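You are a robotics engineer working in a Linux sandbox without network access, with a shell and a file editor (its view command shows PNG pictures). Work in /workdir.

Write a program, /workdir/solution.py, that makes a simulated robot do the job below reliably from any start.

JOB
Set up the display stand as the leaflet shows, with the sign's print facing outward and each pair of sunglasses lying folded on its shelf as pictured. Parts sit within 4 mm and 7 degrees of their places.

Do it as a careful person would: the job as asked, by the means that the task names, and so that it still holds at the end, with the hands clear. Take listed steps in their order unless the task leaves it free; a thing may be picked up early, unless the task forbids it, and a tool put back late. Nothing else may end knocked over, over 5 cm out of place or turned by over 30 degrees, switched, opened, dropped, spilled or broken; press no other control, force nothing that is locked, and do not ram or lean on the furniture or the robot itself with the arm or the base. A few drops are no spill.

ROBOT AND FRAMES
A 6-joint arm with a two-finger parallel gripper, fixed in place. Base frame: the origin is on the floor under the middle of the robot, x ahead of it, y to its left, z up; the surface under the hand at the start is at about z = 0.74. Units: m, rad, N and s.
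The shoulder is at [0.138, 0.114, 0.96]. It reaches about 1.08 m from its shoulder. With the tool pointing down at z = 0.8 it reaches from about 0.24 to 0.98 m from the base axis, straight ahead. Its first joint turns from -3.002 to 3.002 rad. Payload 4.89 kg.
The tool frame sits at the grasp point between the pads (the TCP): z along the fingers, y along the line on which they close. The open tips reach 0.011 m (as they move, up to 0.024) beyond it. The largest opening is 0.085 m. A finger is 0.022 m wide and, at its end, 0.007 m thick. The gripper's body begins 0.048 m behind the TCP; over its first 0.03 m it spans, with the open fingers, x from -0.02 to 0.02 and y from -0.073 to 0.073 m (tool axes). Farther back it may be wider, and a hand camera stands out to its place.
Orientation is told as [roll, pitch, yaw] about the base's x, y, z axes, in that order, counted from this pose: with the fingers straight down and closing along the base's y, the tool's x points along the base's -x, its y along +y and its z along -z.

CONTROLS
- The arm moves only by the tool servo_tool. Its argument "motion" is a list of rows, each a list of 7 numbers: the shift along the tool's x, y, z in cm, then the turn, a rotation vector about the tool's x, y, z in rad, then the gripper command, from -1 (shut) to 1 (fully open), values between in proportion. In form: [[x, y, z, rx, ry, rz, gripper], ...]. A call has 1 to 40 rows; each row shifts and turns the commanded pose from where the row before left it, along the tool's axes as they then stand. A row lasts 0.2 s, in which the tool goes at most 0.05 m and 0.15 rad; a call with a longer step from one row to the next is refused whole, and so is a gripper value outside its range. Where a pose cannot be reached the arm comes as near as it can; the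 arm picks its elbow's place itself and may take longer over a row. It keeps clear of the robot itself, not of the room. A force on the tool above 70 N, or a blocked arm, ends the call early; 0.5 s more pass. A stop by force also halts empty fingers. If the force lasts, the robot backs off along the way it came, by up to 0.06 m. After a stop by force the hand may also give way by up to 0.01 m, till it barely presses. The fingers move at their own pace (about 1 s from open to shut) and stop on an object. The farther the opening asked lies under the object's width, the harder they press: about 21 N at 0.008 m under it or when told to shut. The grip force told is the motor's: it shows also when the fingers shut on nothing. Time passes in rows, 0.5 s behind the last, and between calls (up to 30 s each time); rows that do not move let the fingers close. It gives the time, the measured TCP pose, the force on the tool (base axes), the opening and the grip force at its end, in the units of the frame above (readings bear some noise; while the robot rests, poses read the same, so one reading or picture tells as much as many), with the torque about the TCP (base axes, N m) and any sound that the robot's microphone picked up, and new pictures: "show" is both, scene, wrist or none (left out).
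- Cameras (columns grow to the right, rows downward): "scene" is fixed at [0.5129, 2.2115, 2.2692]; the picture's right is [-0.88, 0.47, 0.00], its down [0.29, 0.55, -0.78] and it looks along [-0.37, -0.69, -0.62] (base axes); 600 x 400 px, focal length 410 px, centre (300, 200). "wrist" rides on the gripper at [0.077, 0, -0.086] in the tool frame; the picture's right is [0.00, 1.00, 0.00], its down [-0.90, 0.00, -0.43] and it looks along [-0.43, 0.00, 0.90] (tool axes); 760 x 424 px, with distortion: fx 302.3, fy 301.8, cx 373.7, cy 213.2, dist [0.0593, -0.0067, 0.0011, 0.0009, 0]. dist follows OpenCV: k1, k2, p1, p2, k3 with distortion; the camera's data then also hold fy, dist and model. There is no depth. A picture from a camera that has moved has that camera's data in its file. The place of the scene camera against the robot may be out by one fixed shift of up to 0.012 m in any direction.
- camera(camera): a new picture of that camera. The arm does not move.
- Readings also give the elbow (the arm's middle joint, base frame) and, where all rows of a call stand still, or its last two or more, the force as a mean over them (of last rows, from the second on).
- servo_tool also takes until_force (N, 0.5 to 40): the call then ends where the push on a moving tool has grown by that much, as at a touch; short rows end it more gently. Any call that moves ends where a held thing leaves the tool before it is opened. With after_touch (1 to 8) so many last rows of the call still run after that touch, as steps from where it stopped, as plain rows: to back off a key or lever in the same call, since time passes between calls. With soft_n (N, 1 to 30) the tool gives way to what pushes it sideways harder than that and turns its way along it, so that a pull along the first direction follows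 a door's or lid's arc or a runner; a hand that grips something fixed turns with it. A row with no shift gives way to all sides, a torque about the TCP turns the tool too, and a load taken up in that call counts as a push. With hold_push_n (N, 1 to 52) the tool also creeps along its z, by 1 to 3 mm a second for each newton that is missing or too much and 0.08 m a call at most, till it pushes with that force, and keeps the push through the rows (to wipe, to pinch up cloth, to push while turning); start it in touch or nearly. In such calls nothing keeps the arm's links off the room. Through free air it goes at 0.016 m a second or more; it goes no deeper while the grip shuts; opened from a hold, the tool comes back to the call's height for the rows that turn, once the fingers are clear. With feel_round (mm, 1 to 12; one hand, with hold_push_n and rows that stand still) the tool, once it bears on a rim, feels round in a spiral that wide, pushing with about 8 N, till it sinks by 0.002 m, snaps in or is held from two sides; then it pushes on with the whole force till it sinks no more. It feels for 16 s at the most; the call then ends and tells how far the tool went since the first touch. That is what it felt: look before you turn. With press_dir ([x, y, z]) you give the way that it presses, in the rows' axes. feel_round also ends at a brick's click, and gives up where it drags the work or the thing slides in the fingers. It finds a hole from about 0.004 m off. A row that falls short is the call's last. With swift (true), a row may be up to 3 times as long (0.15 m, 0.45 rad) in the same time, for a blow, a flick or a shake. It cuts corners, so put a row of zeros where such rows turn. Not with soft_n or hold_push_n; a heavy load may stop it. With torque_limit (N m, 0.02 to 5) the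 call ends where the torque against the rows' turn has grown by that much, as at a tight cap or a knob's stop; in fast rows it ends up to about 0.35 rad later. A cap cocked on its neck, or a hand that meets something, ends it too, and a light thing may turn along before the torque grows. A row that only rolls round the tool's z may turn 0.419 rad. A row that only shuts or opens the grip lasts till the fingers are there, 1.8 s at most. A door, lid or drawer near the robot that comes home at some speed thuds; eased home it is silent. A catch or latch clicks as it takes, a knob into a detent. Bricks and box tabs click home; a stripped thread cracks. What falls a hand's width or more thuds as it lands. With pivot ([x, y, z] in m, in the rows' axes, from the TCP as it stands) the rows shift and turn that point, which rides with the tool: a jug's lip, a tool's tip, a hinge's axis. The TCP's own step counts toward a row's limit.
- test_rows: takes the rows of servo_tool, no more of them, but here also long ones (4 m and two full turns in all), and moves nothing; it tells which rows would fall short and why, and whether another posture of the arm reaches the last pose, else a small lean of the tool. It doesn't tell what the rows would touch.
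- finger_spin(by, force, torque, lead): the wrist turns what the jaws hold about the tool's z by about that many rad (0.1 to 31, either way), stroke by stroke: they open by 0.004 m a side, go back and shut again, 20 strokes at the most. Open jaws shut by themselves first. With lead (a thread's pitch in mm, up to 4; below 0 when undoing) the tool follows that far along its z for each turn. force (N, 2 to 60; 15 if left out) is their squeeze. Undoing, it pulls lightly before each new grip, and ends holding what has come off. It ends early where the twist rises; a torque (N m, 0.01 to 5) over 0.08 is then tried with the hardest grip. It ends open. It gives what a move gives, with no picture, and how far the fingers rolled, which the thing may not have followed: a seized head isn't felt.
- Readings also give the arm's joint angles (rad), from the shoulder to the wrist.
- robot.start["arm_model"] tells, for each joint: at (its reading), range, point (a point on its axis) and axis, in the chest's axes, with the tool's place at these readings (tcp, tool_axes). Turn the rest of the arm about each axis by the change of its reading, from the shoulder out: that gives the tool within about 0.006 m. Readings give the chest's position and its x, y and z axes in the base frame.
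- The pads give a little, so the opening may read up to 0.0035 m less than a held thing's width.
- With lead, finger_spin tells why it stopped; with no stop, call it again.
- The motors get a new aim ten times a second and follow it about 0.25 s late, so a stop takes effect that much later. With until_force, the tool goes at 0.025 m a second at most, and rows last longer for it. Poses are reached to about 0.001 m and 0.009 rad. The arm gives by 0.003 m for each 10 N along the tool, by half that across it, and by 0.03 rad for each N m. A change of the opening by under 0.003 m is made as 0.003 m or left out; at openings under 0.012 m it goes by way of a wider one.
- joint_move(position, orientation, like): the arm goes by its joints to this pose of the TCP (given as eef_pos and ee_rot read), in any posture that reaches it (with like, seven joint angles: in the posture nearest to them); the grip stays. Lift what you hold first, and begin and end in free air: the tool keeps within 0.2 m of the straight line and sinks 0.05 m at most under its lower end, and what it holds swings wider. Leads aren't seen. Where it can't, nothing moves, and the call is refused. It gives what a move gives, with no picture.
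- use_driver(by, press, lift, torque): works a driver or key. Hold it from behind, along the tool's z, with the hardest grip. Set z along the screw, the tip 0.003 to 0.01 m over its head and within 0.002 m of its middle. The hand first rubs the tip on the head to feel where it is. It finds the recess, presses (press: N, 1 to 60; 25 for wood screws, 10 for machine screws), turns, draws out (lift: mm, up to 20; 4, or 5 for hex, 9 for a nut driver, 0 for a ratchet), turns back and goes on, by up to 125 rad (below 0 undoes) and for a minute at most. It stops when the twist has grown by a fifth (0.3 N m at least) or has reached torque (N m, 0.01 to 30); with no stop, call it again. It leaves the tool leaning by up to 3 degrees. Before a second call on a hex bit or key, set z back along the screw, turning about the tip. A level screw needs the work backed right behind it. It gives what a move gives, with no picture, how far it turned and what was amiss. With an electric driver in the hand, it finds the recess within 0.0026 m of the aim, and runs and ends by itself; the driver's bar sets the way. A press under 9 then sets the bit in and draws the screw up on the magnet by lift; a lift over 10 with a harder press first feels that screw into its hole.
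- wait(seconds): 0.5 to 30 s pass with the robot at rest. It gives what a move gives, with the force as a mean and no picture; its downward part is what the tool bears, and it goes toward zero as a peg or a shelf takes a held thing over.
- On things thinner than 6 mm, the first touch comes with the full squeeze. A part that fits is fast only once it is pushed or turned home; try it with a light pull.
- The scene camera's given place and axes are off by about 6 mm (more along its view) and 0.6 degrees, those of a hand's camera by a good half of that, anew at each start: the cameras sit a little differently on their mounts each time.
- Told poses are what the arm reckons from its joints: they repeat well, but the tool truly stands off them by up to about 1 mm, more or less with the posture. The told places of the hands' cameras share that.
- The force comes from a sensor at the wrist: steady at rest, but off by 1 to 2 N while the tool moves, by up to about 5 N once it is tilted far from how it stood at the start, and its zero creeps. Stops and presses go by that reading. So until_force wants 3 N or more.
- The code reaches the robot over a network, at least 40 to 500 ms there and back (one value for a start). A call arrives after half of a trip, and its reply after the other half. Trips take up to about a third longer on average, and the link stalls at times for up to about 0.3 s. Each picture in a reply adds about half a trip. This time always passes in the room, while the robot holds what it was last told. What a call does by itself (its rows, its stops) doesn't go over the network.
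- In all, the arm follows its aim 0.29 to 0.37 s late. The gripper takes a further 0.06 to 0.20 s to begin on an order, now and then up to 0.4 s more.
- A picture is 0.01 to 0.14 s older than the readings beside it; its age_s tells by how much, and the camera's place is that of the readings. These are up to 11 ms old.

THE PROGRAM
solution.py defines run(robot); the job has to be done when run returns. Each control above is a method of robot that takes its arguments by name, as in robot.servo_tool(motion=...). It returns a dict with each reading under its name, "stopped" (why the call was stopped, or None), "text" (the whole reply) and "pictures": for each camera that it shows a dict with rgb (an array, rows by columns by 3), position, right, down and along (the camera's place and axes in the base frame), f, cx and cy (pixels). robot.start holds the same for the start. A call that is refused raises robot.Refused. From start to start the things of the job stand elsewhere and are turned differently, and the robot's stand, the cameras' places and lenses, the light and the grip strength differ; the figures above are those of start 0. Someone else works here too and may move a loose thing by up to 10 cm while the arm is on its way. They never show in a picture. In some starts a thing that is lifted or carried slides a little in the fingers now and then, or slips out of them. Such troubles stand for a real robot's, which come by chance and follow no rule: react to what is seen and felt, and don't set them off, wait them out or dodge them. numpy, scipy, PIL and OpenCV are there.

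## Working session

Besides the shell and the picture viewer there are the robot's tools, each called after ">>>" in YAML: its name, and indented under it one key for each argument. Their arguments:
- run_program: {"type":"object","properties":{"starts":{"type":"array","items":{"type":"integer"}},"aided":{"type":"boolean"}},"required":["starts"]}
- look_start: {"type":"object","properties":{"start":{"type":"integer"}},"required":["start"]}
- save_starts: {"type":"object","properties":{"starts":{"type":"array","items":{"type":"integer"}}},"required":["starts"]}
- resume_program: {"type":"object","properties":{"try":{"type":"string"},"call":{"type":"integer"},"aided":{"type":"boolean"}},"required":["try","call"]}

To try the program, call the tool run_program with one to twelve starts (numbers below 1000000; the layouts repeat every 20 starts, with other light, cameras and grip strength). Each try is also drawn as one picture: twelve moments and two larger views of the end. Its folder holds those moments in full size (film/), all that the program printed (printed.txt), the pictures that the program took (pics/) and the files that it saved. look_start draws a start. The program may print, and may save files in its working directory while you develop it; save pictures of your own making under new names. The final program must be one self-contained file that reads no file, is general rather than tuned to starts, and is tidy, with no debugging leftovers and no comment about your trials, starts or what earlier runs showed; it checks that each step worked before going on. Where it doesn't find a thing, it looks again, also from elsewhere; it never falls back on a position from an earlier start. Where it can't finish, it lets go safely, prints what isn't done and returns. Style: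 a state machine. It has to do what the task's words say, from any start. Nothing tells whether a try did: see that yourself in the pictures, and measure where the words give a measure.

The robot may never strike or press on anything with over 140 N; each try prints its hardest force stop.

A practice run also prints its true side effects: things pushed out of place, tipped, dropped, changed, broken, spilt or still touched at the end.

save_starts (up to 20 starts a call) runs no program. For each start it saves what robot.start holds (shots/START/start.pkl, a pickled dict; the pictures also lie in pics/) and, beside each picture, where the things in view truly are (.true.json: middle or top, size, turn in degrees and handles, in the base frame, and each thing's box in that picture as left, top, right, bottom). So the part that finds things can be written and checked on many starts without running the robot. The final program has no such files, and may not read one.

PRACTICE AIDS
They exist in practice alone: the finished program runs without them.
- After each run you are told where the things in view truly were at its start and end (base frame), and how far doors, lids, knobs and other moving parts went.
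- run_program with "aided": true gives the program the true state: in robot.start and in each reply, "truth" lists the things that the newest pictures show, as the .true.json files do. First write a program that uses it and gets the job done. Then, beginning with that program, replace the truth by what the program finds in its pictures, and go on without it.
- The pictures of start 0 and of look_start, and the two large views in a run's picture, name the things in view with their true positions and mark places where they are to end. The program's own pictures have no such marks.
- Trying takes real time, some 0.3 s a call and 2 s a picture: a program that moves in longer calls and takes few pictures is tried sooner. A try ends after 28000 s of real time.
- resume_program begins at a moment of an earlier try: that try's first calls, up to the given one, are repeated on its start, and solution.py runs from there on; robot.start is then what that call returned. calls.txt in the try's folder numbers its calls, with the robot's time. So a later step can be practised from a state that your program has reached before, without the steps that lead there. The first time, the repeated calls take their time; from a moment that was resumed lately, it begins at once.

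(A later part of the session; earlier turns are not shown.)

```bash
cd /workdir && wc -l src/* && cat dev/t_bench.py && ps aux | grep python | head
```

```text
  152 src/a_geometry.py
  390 src/b_vision.py
  421 src/c_models.py
  137 src/d_arm.py
  654 src/e_job.py
 1754 total
"""re-fits the recorded fits of aided runs with the current code; prints error statistics old vs new"""
from replay import *
import types,re,collections,time
N=types.ModuleType('N');exec(open('/workdir/dev/sol.py').read(),N.__dict__)
b=N.Base();sh=N.Shelf(N.Post(b,N.PostTray(),'short',50))
D=collections.defaultdict(list)
def err(s):
    m=re.search(r'E\[([^\]]*)\] (\S+) t(\d+)',s)
    return None if not m or int(m[3])>30 else np.abs([float(x) for x in m[1].split()]).max()
for run in sys.argv[1:]:
    S,job,cap=replay(run,False,300);RR=job.arm.robot.robot.REC;t=time.time()
    for n,tag,part,fit in cap:
        kind=type(part).__name__
        if tag in('base?','wide') or 'Tray' in kind: continue
        e,p,views,l,bl,kw=fit.args;S.REC[:]=RR[:n]
        f=N.fit_pose(sh.edges if kind=='Shelf' and p[2,2]>.9 else e,p,views,l,bl,**kw)
        a,c,z=(S.truth_error(part,x) for x in(fit.pose,f.pose,p));ea,ec=err(a),err(c)
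        if ea is None or err(z)>max(5,3*l[0]): continue
        D[kind,tag].append((ea,ec,fit.quality,f.quality))
        if ec>2.3 and f.quality>.5 or ec>ea+.8: print(run,n,tag,part.name[:9],'start %.1f old q%.2f'%(err(z),fit.quality),a,'| new q%.2f'%f.quality,c)
    del S,job,cap,RR
for k,v in sorted(D.items()):
    v=np.array(v);print(k,len(v),'err %.2f -> %.2f  max %.1f -> %.1f  q %.2f -> %.2f  qmin %.2f -> %.2f'%(*v[:,:2].mean(0),*v[:,:2].max(0),*v[:,2:].mean(0),*v[:,2:].min(0)))
agent     7557  0.0  0.0   4320  2676 ?        S    14:17   0:00 grep python
```

```bash
cd /workdir && cat src/a_geometry* src/b_vision*
```

```text
"""Sets up the sunglasses display stand as its leaflet shows."""
import cv2
import numpy as np
from scipy.optimize import least_squares
from scipy.spatial import ConvexHull
from scipy.spatial.transform import Rotation

MM = 0.001
DEG = np.pi / 180
UP = np.array([0.0, 0.0, 1.0])


# ---------------------------------------------------------------- geometry

def turn(x=0.0, y=0.0, z=0.0):
    """Rotation matrix of a rotation vector."""
    return Rotation.from_rotvec([x, y, z]).as_matrix()


def rotvec(rot):
    return Rotation.from_matrix(rot).as_rotvec()


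def frame(pos=(0, 0, 0), rot=None):
    pose = np.eye(4)
    pose[:3, 3] = pos
    if rot is not None:
        pose[:3, :3] = rot
    return pose


def inverse(pose):
    return frame(-pose[:3, :3].T @ pose[:3, 3], pose[:3, :3].T)


def carry(pose, points):
    """Points of a frame, seen from outside it."""
    return np.asarray(points, float) @ pose[:3, :3].T + pose[:3, 3]


def shifted(pose, by):
    return frame(pose[:3, 3] + by, pose[:3, :3])


def swung(pose, point, spin):
    """A pose turned about a point by a rotation vector."""
    return frame(point, turn(*spin)) @ frame(-point) @ pose


def wrap(angle):
    return (angle + np.pi) % (2 * np.pi) - np.pi


def unit(vectors):
    return vectors / np.maximum(np.linalg.norm(vectors, axis=-1, keepdims=True), 1e-12)


def heading(vector):
    return np.arctan2(vector[1], vector[0])


def slant(pose):
    """The angle by which a frame's z leans from the vertical."""
    return np.arccos(np.clip(pose[2, 2], -1, 1))


def gap(a, b):
    """Distance and angle between two poses."""
    return np.linalg.norm(a[:3, 3] - b[:3, 3]), np.linalg.norm(rotvec(a[:3, :3].T @ b[:3, :3]))


def ramp(values, low, high):
    return np.clip((values - low) / (high - low), 0, 1)


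class Box:
    """A block between two corners, given in the axes of a pose."""

    def __init__(self, low, high, pose=None):
        self.low, self.high = np.minimum(low, high).astype(float), np.maximum(low, high).astype(float)
        self.pose = np.eye(4) if pose is None else pose

    def at(self, pose):
        return Box(self.low, self.high, pose @ self.pose)

    def grown(self, by):
        return Box(self.low - by, self.high + by, self.pose)

    def corners(self):
        picks = np.array([[i & 1, i >> 1 & 1, i >> 2] for i in range(8)])
        return carry(self.pose, self.low + picks * (self.high - self.low))

    def skin(self, step):
        """Points on the faces."""
        counts = np.ceil((self.high - self.low) / step).astype(int) + 1
        index = np.indices(counts).reshape(3, -1).T
        index = index[((index == 0) | (index == counts - 1)).any(1)]
        return carry(self.pose, self.low + index / (counts - 1) * (self.high - self.low))

    def distance(self, points):
        """Distance of points from the block, below zero inside it."""
        local = carry(inverse(self.pose), points)
        out = np.maximum(self.low - local, local - self.high)
        return np.linalg.norm(np.maximum(out, 0), axis=-1) + np.minimum(out.max(-1), 0)

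    def hides(self, eye, points):
        """Whether the block stands between the eye and each point."""
        back = inverse(self.pose)
        start = carry(back, eye)
        way = carry(back, points) - start
        way[np.abs(way) < 1e-9] = 1e-9
        a, b = (self.low - start) / way, (self.high - start) / way
        enter, leave = np.minimum(a, b).max(-1), np.maximum(a, b).min(-1)
        return (enter < leave) & (enter < 1) & (leave > 0)


def block(x, y, z):
    """A box from its three spans in millimetres."""
    low, high = np.array([x, y, z], float).T * MM
    return Box(low, high)


# ---------------------------------------------------------------- the hand

MAX_OPENING = 0.085
FINGERS_DOWN = np.diag([-1.0, 1.0, -1.0])
CAMERA_MOUNT = frame([0.0768, 0, -0.086], turn(y=-25.43 * DEG) @ turn(z=np.pi / 2))


def tool_pose(reply):
    return frame(reply["eef_pos"], Rotation.from_euler("xyz", reply["ee_rot"]).as_matrix() @ FINGERS_DOWN)


def tip_reach(opening):
    """How far the fingertips stand beyond the tool's frame; the fingers swing on links."""
    return np.sqrt(0.05715 ** 2 - (opening / 2 - 0.0054) ** 2) - 0.0325


def finger_boxes(opening):
    """Pads, finger backs and links, in the tool's frame."""
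    tip, pad = tip_reach(opening) / MM, opening / 2 / MM
    boxes = []
    for side in (1, -1):
        boxes += [block((-11, 11), (side * pad, side * (pad + 8)), (tip - 38, tip)),
                  block((-8, 8), (side * pad, side * (pad + 15)), (tip - 38, tip - 7)),
                  block((-15, 15), (side * (pad + 1), side * (pad + 24)), (tip - 52, tip - 30)),
                  block((-20, 20), (side * max(pad - 8, 3), side * max(pad + 28, 48)), (-48, tip - 42))]
    return boxes


BODY_BOXES = [block((-20, 20), (-73, 73), (-96, -48)), block((-42, 42), (-46, 46), (-150, -78)),
              block((40, 105), (-50, 50), (-135, -70)), block((-50, 50), (-50, 50), (-280, -150))]
# ---------------------------------------------------------------- pictures

class Camera:
    """What is learnt about the hand's camera: its seat on the hand and its colour cast."""

    def __init__(self):
        self.mount = CAMERA_MOUNT
        self.cast = np.zeros(2)
        self.level = 135.0

    def balance(self, views):
        """Takes the table top, the commonest near-grey that is not warm, as neutral."""
        tint = np.concatenate([view.tint()[::4, ::4][view.img[::4, ::4].min(2) > 60] for view in views])
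        counts, edges = np.histogramdd(tint, bins=40, range=[(-0.3, 0.1), (-0.25, 0.2)])
        peak = np.unravel_index(cv2.GaussianBlur(counts, (0, 0), 1.5).argmax(), counts.shape)
        self.cast = np.array([(edge[i] + edge[i + 1]) / 2 for edge, i in zip(edges, peak)])
        for view in views:
            view.cues.clear()


def yellowness(img):
    """Near 0.8 on brass in any light; a small glare next to brass is a glint on it."""
    warm = img @ np.float32([0.7, 0.3, 0])
    share = (warm - img[..., 2]) / (warm + 12)
    _, labels, stats, _ = cv2.connectedComponentsWithStats((img[..., 1] > 215).astype(np.uint8))
    on_brass = np.bincount(labels[cv2.dilate(share, np.ones((5, 5))) > 0.62], minlength=len(stats)) > 2
    glints = (on_brass & (stats[:, cv2.CC_STAT_AREA] < 1500))[labels].astype(np.float32)
    return share + np.maximum(0.75 - share, 0) * np.minimum(1.6 * cv2.GaussianBlur(glints, (0, 0), 0.8), 1)


class View:
    """A picture of the hand's camera with the pose that it was taken from."""

    def __init__(self, camera, reply, load=()):
        picture = reply["pictures"]["wrist"]
        self.camera = camera
        self.tool = tool_pose(reply)
        img = cv2.GaussianBlur(np.asarray(picture["rgb"], np.float32), (0, 0), 0.7)
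        self.layers = np.dstack([img, 160 * yellowness(img)])
        self.img = self.layers[..., :3]
        self.focal = np.array([picture["f"], picture.get("fy", picture["f"])])
        self.centre = np.array([picture["cx"], picture["cy"]])
        self.dist = np.array(picture.get("dist", np.zeros(5)), float)
        self.size = np.array(self.img.shape[1::-1])
        self.opening = min(reply["grip_width"], MAX_OPENING)
        self.hand = [box.at(self.tool) for box in finger_boxes(self.opening)]
        self.load = [box.at(self.tool) for box in load]
        self.cues = {}

    @property
    def eye(self):
        return carry(self.tool, self.camera.mount[:3, 3])

    def project(self, points, mount=None):
        local = carry(inverse(self.tool @ (self.camera.mount if mount is None else mount)), points)
        depth = np.maximum(local[..., 2], 1e-3)
        x, y = np.clip(local[..., 0] / depth, -2, 2), np.clip(local[..., 1] / depth, -2, 2)
        k1, k2, p1, p2, k3 = self.dist
        r2 = x * x + y * y
        gain = 1 + r2 * (k1 + r2 * (k2 + r2 * k3))
        bent = [x * gain + 2 * p1 * x * y + p2 * (r2 + 2 * x * x), y * gain + p1 * (r2 + 2 * y * y) + 2 * p2 * x * y]
        return np.stack(bent, -1) * self.focal + self.centre

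    def sees(self, points, blocks=()):
        """Whether each point lies in the picture and behind neither the hand nor one of the blocks."""
        pixels = self.project(points)
        seen = ((pixels > 4) & (pixels < self.size - 5)).all(-1)
        for box in [box.grown(0.7 * MM) for box in self.hand] + list(blocks):
            seen &= ~box.hides(self.eye, points)
        return seen

    @staticmethod
    def sample(image, pixels):
        return cv2.remap(image, pixels.astype(np.float32, copy=False), None, cv2.INTER_LINEAR)

    def tint(self):
        logs = np.log(self.img + 6)
        return logs[..., [0, 2]] - logs[..., 1:2]

    def cover(self, boxes):
        """For each pixel, the height up to which it is accounted for by the hand or by one of (height, box)."""
        heights = np.zeros(self.img.shape[:2], np.float32)
        for height, box in sorted(boxes, key=lambda pair: pair[0]) + [(2, box) for box in self.hand + self.load]:
            pixels = self.project(box.grown(2 * MM).skin(0.015))
            pixels = pixels[(np.abs(pixels - self.centre) < 2 * self.focal).all(1)]
            if len(pixels):
                cv2.fillConvexPoly(heights, cv2.convexHull(pixels.astype(np.int32)), float(height))
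        return heights

    def cue(self, name):
        """How much each pixel looks like the named stuff, from 0 to 1; "not ..." gives the rest."""
        if name.startswith("not "):
            return 1 - self.cue(name[4:])
        if not self.cues:
            self._find_cues()
        return self.cues[name]

    def _find_cues(self):
        red, blue = np.moveaxis(self.tint() - self.camera.cast, 2, 0)
        grey = self.img.mean(2)
        table = (np.abs(red) < 0.04) & (np.abs(blue) < 0.06) & (grey > 60) & (grey < 200)
        level = np.percentile(grey[table], 70) if table.mean() > 0.03 else self.camera.level
        light, brightest = grey / level, self.img.max(2) / level
        cues = {
            "dark": ramp(brightest, 0.62, 0.42),
            "black": ramp(cv2.erode(brightest, np.ones((4, 4), np.uint8)), 0.75, 0.5),
            "white": ramp(light, 1.12, 1.28) * ramp(red - blue, 0.23, 0.15),
            "walnut": ramp(red, 0.12, 0.2) * ramp(light, 1.25, 1.05) * ramp(blue, -0.8, -0.6),
            "yellow": ramp(blue, -0.55, -0.85) * ramp(red, 0.0, 0.1),
            "pink": ramp(red, 0.2, 0.32) * ramp(blue + 0.2 * red, 0.05, 0.15) * ramp(brightest, 0.6, 0.8),
            "teal": ramp(red, -0.2, -0.45),
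            "print": ramp(cv2.morphologyEx(np.log(grey + 10), cv2.MORPH_TOPHAT, np.ones((9, 9), np.uint8)), 0.1, 0.4),
        }
        cues["table"] = ramp(np.hypot(1.6 * red, blue), 0.12, 0.07) * ramp(grey, 35, 55) * (1 - cues["white"])
        self.cues = {name: cue.astype(np.float32) for name, cue in cues.items()}


# ---------------------------------------------------------------- fitting outlines

ANY, BRIGHTER, DARKER, YELLOWER = (0, 0, 0, 0), (1, 1, 1, 0), (-1, -1, -1, 0), (0, 0, 0, 1)


class Edges:
    """Points on a thing's edges, each with the edge's way, the two faces that meet there and its shade.

    The shade is the red, green, blue and yellowness by which the thing differs from what lies beyond the edge.
    An outline edge counts only where the thing ends against the background, any other while its first face shows.
    """

    FIELDS = ("points", "ways", "faces", "others", "shades", "outline")

    def __init__(self, points, ways, faces, others, shades=ANY, outline=False):
        self.points = np.asarray(points, float)
        self.ways, self.faces, self.others, self.shades = (
            np.broadcast_to(unit(np.asarray(v, float)), (len(points), np.shape(v)[-1]))
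            for v in (ways, faces, others, shades))
        self.outline = np.broadcast_to(outline, len(self.points))

    def __add__(self, other):
        return Edges(*(np.concatenate([getattr(self, f), getattr(other, f)]) for f in self.FIELDS))

    def at(self, pose):
        turned = (vectors @ pose[:3, :3].T for vectors in (self.ways, self.faces, self.others))
        return Edges(carry(pose, self.points), *turned, self.shades, self.outline)

    def only(self, keep):
        return Edges(*(getattr(self, f)[keep] for f in self.FIELDS))


class Trace:
    """The contrast that one view shows across each visible edge point of a posed thing.

    Offsets count in pixels, or close up in the grain of the models.
    """

    STEP = 0.5
    GRAIN = 0.5 * MM

    def __init__(self, view, edges, pose, blocks, reach):
        rot = pose[:3, :3]
        points = carry(pose, edges.points)
        sight = unit(view.eye - points)
        first, second = ((sight * (normals @ rot.T)).sum(1) for normals in (edges.faces, edges.others))
        keep = np.where(edges.outline, first * second < 0, first > 0.1)
        keep &= np.abs((sight * (edges.ways @ rot.T)).sum(1)) < 0.985
        self.in_front = int(keep.sum())
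        keep[keep] = view.sees(points[keep], blocks)
        self.view, self.edges, self.points = view, edges.only(keep), points[keep]
        self.count = len(self.points)
        if not self.count:
            return
        self.pixels = view.project(self.points)
        along = unit(view.project(self.points + self.edges.ways @ rot.T * 1e-4) - self.pixels)
        outward = np.where(self.edges.outline[:, None], self.edges.faces + self.edges.others, self.edges.others)
        outward = view.project(self.points + outward @ rot.T * 1e-4) - self.pixels
        self.across = along[:, ::-1] * [1, -1]
        self.across *= np.where((self.across * outward).sum(1) < 0, -1, 1)[:, None]
        self.scale = np.maximum(1, self.GRAIN * view.focal[0] / np.linalg.norm(self.points - view.eye, axis=1))
        self._read(along, reach)

    def _read(self, along, reach):
        steps = np.arange(-reach - 1, reach + 1.01, self.STEP)
        line = self.pixels[:, None] + steps[:, None] * (self.across * self.scale[:, None])[:, None]
        colour = np.mean([self.view.sample(self.view.layers, line + k * along[:, None]) for k in (-1.5, 0, 1.5)], 0)
        drop = colour[:, :-2] - colour[:, 2:]
        shades = self.edges.shades[:, None]
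        size = np.where(shades.any(2), np.maximum((drop * shades).sum(2), 0), np.linalg.norm(drop[..., :3], axis=2))
        size /= np.sqrt(3)
        strongest = cv2.dilate(size, np.ones((1, 13), np.uint8))
        self.steps = steps[1:-1]
        before, after = np.roll(size, 1, 1), np.roll(size, -1, 1)
        peaks = (size > before) & (size >= after)
        peaks[:, [0, -1]] = False
        self.peak_weight = ramp(size, 1.5, 9) * (size / (strongest + 1e-6)) ** 2 * peaks
        self.peak_rank = self.peak_weight * (0.7 + 0.3 * ramp(size, 9, 30))
        self.peak_at = self.steps + self.STEP * peaks * (after - before) / (2 * (2 * size - before - after) + 1e-9)

    def offsets(self, points, mount=None):
        """How far across the edges these points show from the traced ones."""
        return ((self.view.project(points, mount) - self.pixels) * self.across).sum(1) / self.scale

    def slopes(self, moves):
        return np.stack([self.offsets(self.points + move * 1e-4) for move in moves], 1) / 1e-4

    def match(self, expected, width):
        """The offset of the likeliest edge near each expected offset, and how far to trust it."""
        odds = self.peak_weight * np.exp(-0.5 * ((self.peak_at - expected[:, None]) / width) ** 2)
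        total = odds.sum(1)
        return (odds * self.peak_at).sum(1) / (total + 1e-9), total / (total + 0.25)

    def hits(self):
        return (self.peak_weight * (np.abs(self.peak_at) < 1.2)).max(1) > 0.3


class Fit:
    """A pose with the share of its edges that the views confirm, all and the last alone, and the share they show."""

    def __init__(self, pose, quality=0.0, latest=0.0, shown=0.0):
        self.pose, self.quality, self.latest, self.shown = pose, quality, latest, shown


def best_shift(traces, slopes, rng):
    """Searches the moves, in units of their leeway, for the one that lays most edges on peaks of contrast."""
    peaks = np.concatenate([trace.peak_rank for trace in traces]).astype(np.float32)
    steps, rows = traces[0].steps, np.arange(len(peaks))
    mean, spread = np.zeros(slopes.shape[1]), np.eye(slopes.shape[1])
    for blur in (5, 4, 3, 2, 1.5):
        smooth = np.max([np.roll(peaks, k, 1) * np.float32(np.exp(-0.5 * (k / blur) ** 2)) for k in range(-10, 11)], 0)
        tries = rng.multivariate_normal(mean, spread, 500)
        tries[0] = mean
        index = np.clip(np.rint((tries @ slopes.T - steps[0]) / Trace.STEP), 0, len(steps) - 1).astype(int)
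        scores = smooth[rows, index].mean(1) * np.exp(-0.015 * (tries ** 2).sum(1))
        elite = tries[np.argsort(-scores)[:20]]
        mean = elite[:5].mean(0)
        spread = np.atleast_2d(np.cov(elite.T)) * 1.5 + 1e-4 * np.eye(len(mean))
    return mean


def fit_pose(edges, pose, views, leeway, blocks=(), own=(), axes=np.eye(3), about=None, held=False):
    """Moves a pose onto the pictures' edges.

    The leeway is three shifts (mm) and three turns (degrees) in the given axes. Blocks stand in the room and may
    hide edges; so may the thing's own boxes, which move with it, and the hand's load, unless the thing is held.
    """
    leeway = np.array(leeway) * np.repeat([MM, DEG], 3)
    free = np.nonzero(leeway)[0]
    about = pose[:3, 3] if about is None else about

    def posed(state):
        step = np.zeros(6)
        step[free] = state * leeway[free]
        return shifted(swung(pose, about, axes @ step[3:]), axes @ step[:3])

    def read(state, reach):
        """The traces, how they shift with each free move, and the share of the edges that the best view shows."""
        now = posed(state)
        hiding = [*blocks, *(box.at(now) for box in own)]
        traces = [Trace(view, edges, now, hiding + ([] if held else view.load), reach) for view in views]
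        shown = max(trace.count / max(trace.in_front, 1) for trace in traces)
        traces = [trace for trace in traces if trace.count]
        slopes = [trace.slopes([axes[:, i] if i < 3 else np.cross(axes[:, i - 3], trace.points - about)
                                for i in free]) * leeway[free] for trace in traces]
        return traces if sum(trace.count for trace in traces) >= 12 else [], slopes, shown

    def settle(state):
        for widths, reach in (((2, 1.5, 1, 1), 8), ((1, 0.8, 0.7, 0.7), 5), ((), 5)):
            traces, slopes, shown = read(state, reach)
            if not traces:
                return Fit(pose)
            every, step = np.concatenate(slopes), np.zeros(len(free))
            for width in widths:
                found, trust = np.concatenate([trace.match(s @ step, width) for trace, s in zip(traces, slopes)], 1)
                weighted = every.T * trust * min(1, 40 / len(every))
                stiffness = weighted @ every / 0.25 + np.eye(len(free))
                step = np.linalg.solve(stiffness, weighted @ found / 0.25 - state)
            state = state + step
        hits = [trace.hits() for trace in traces]
        return Fit(posed(state), np.concatenate(hits).mean(), hits[-1].mean() * (traces[-1].view is views[-1]), shown)

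    start = np.zeros(len(free))
    traces, slopes, _ = read(start, 30)
    if not traces:
        return Fit(pose)
    near, far = settle(start), settle(best_shift(traces, np.concatenate(slopes), np.random.default_rng(0)))
    return far if far.quality > near.quality else near


def calibrate(camera, edges, views, poses):
    """Finds the camera's seat from views of one level thing, each with its own fit; gives the thing's Fit."""
    start, first = camera.mount, frame(poses[-1][:3, 3], turn(z=heading(poses[-1][:, 0])))
    state = np.zeros(10)
    doubt = np.repeat([8 * MM, 0.8 * DEG], 3)

    def unpack(x):
        return start @ frame(x[:3], turn(*x[3:6])), frame(first[:3, 3] + x[6:9], turn(z=x[9]) @ first[:3, :3])

    for width in (1.5, 1.5, 1, 0.7):
        traces = [trace for trace in (Trace(v, edges, p, (), 6) for v, p in zip(views, poses)) if trace.count]
        matches = [trace.match(np.zeros(trace.count), width) for trace in traces]

        def misses(x):
            mount, pose = unpack(x)
            return np.concatenate([x[:6] / doubt] + [
                np.sqrt(trust) * (trace.offsets(carry(pose, trace.edges.points), mount) - found)
                for trace, (found, trust) in zip(traces, matches)])

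        state = least_squares(misses, state, x_scale=1e-3, loss="soft_l1").x
        camera.mount, pose = unpack(state)
        poses = [pose] * len(views)
    traces = [Trace(view, edges, pose, (), 5) for view in views]
    return Fit(pose, min(trace.hits().mean() for trace in traces if trace.count))


# ---------------------------------------------------------------- searching for things

class Chart:
    """A patch of the room seen from above: the views' cues, laid onto level planes."""

    def __init__(self, views, middle, radius, cell):
        self.views, self.middle, self.radius, self.cell = views, middle, radius, cell
        self.pad = int(0.25 / cell)
        self.size = 2 * int(radius / cell) + 1
        steps = (np.arange(self.size + 2 * self.pad) - self.size // 2 - self.pad) * cell
        self.xs, self.ys = middle[0] + steps, middle[1] + steps
        self.index = np.stack(np.meshgrid(*[np.arange(len(steps)) / 4] * 2), -1).astype(np.float32)
        self.ignore(())

    def covers(self, pose, margin=0.0):
        return np.abs(pose[:2, 3] - self.middle[:2]).max() < self.radius + margin

    def ignore(self, boxes):
        """Leaves out the pixels that boxes account for, each of (height, box) on the planes under its height."""
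        self.hidden = [view.cover(boxes) for view in self.views]
        self.layers = {}

    def blend(self, cue, pixels, heights):
        """The mean cue at some points, given by their pixels in each view; 0.4 where no view shows them."""
        total, seen = 0.2, 0.5
        for view, hidden, where in zip(self.views, self.hidden, pixels):
            free = View.sample(2 - hidden, where) > 2 - heights - 4 * MM
            total, seen = total + View.sample(view.cue(cue), where) * free, seen + free
        return np.float32(total / seen)

    def layer(self, cue, level):
        """The cue on the plane at so many cells' height."""
        if (cue, level) not in self.layers:
            x, y = np.meshgrid(self.xs[::4], self.ys[::4], indexing="ij")
            plane = np.stack([x, y, np.full_like(x, level * self.cell)], -1)
            pixels = (View.sample(view.project(plane).astype(np.float32), self.index) for view in self.views)
            self.layers[cue, level] = self.blend(cue, pixels, level * self.cell)
        return self.layers[cue, level]

    def rate(self, marks, pose):
        """How well a thing in this pose suits the cues."""
        posed = [(cue, carry(pose, points)[None]) for cue, points in marks]
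        rates = [self.blend(cue, [view.project(points) for view in self.views], points[..., 2]) for cue, points in posed]
        return np.prod([rate.mean() for rate in rates]) ** (1 / len(marks))

    def clearings(self, height):
        """Places on the bare table, and how far it is bare round each."""
        bare = self.layer("table", round(height / self.cell)) > 0.65
        room = cv2.distanceTransform(bare.astype(np.uint8), cv2.DIST_L2, 5)[::4, ::4] * self.cell
        i, j = np.nonzero(room)
        return np.stack([self.xs[4 * i], self.ys[4 * j], np.full(len(i), height)], 1), room[i, j]

    def score(self, marks, pose):
        """For each cell, how well a thing of this height and turn would suit the cues there."""
        result = np.ones((self.size, self.size), np.float32)
        for cue, points in marks:
            total = np.zeros_like(result)
            spots = carry(pose, points) / self.cell
            for (i, j), level in zip(np.rint(spots[:, :2]).astype(int) + self.pad, np.rint(spots[:, 2] / 2) * 2):
                total += self.layer(cue, level)[i:i + self.size, j:j + self.size]
            result *= total / len(points)
        return result ** (1 / len(marks))

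    def search(self, marks, rests, count):
        """The best few places for a thing that lies in one of the given rests: [(score, pose)]."""
        best, which = np.zeros((self.size, self.size), np.float32), np.zeros((self.size, self.size), int)
        for number, rest in enumerate(rests):
            score = self.score(marks, rest)
            which[score > best] = number
            best = np.maximum(best, score)
        found, apart = [], int(0.015 / self.cell)
        for _ in range(count):
            i, j = np.unravel_index(best.argmax(), best.shape)
            place = [self.xs[i + self.pad], self.ys[j + self.pad], 0]
            found.append((float(best[i, j]), shifted(rests[which[i, j]], place)))
            best[max(i - apart, 0):i + apart + 1, max(j - apart, 0):j + apart + 1] = 0
        return found
```

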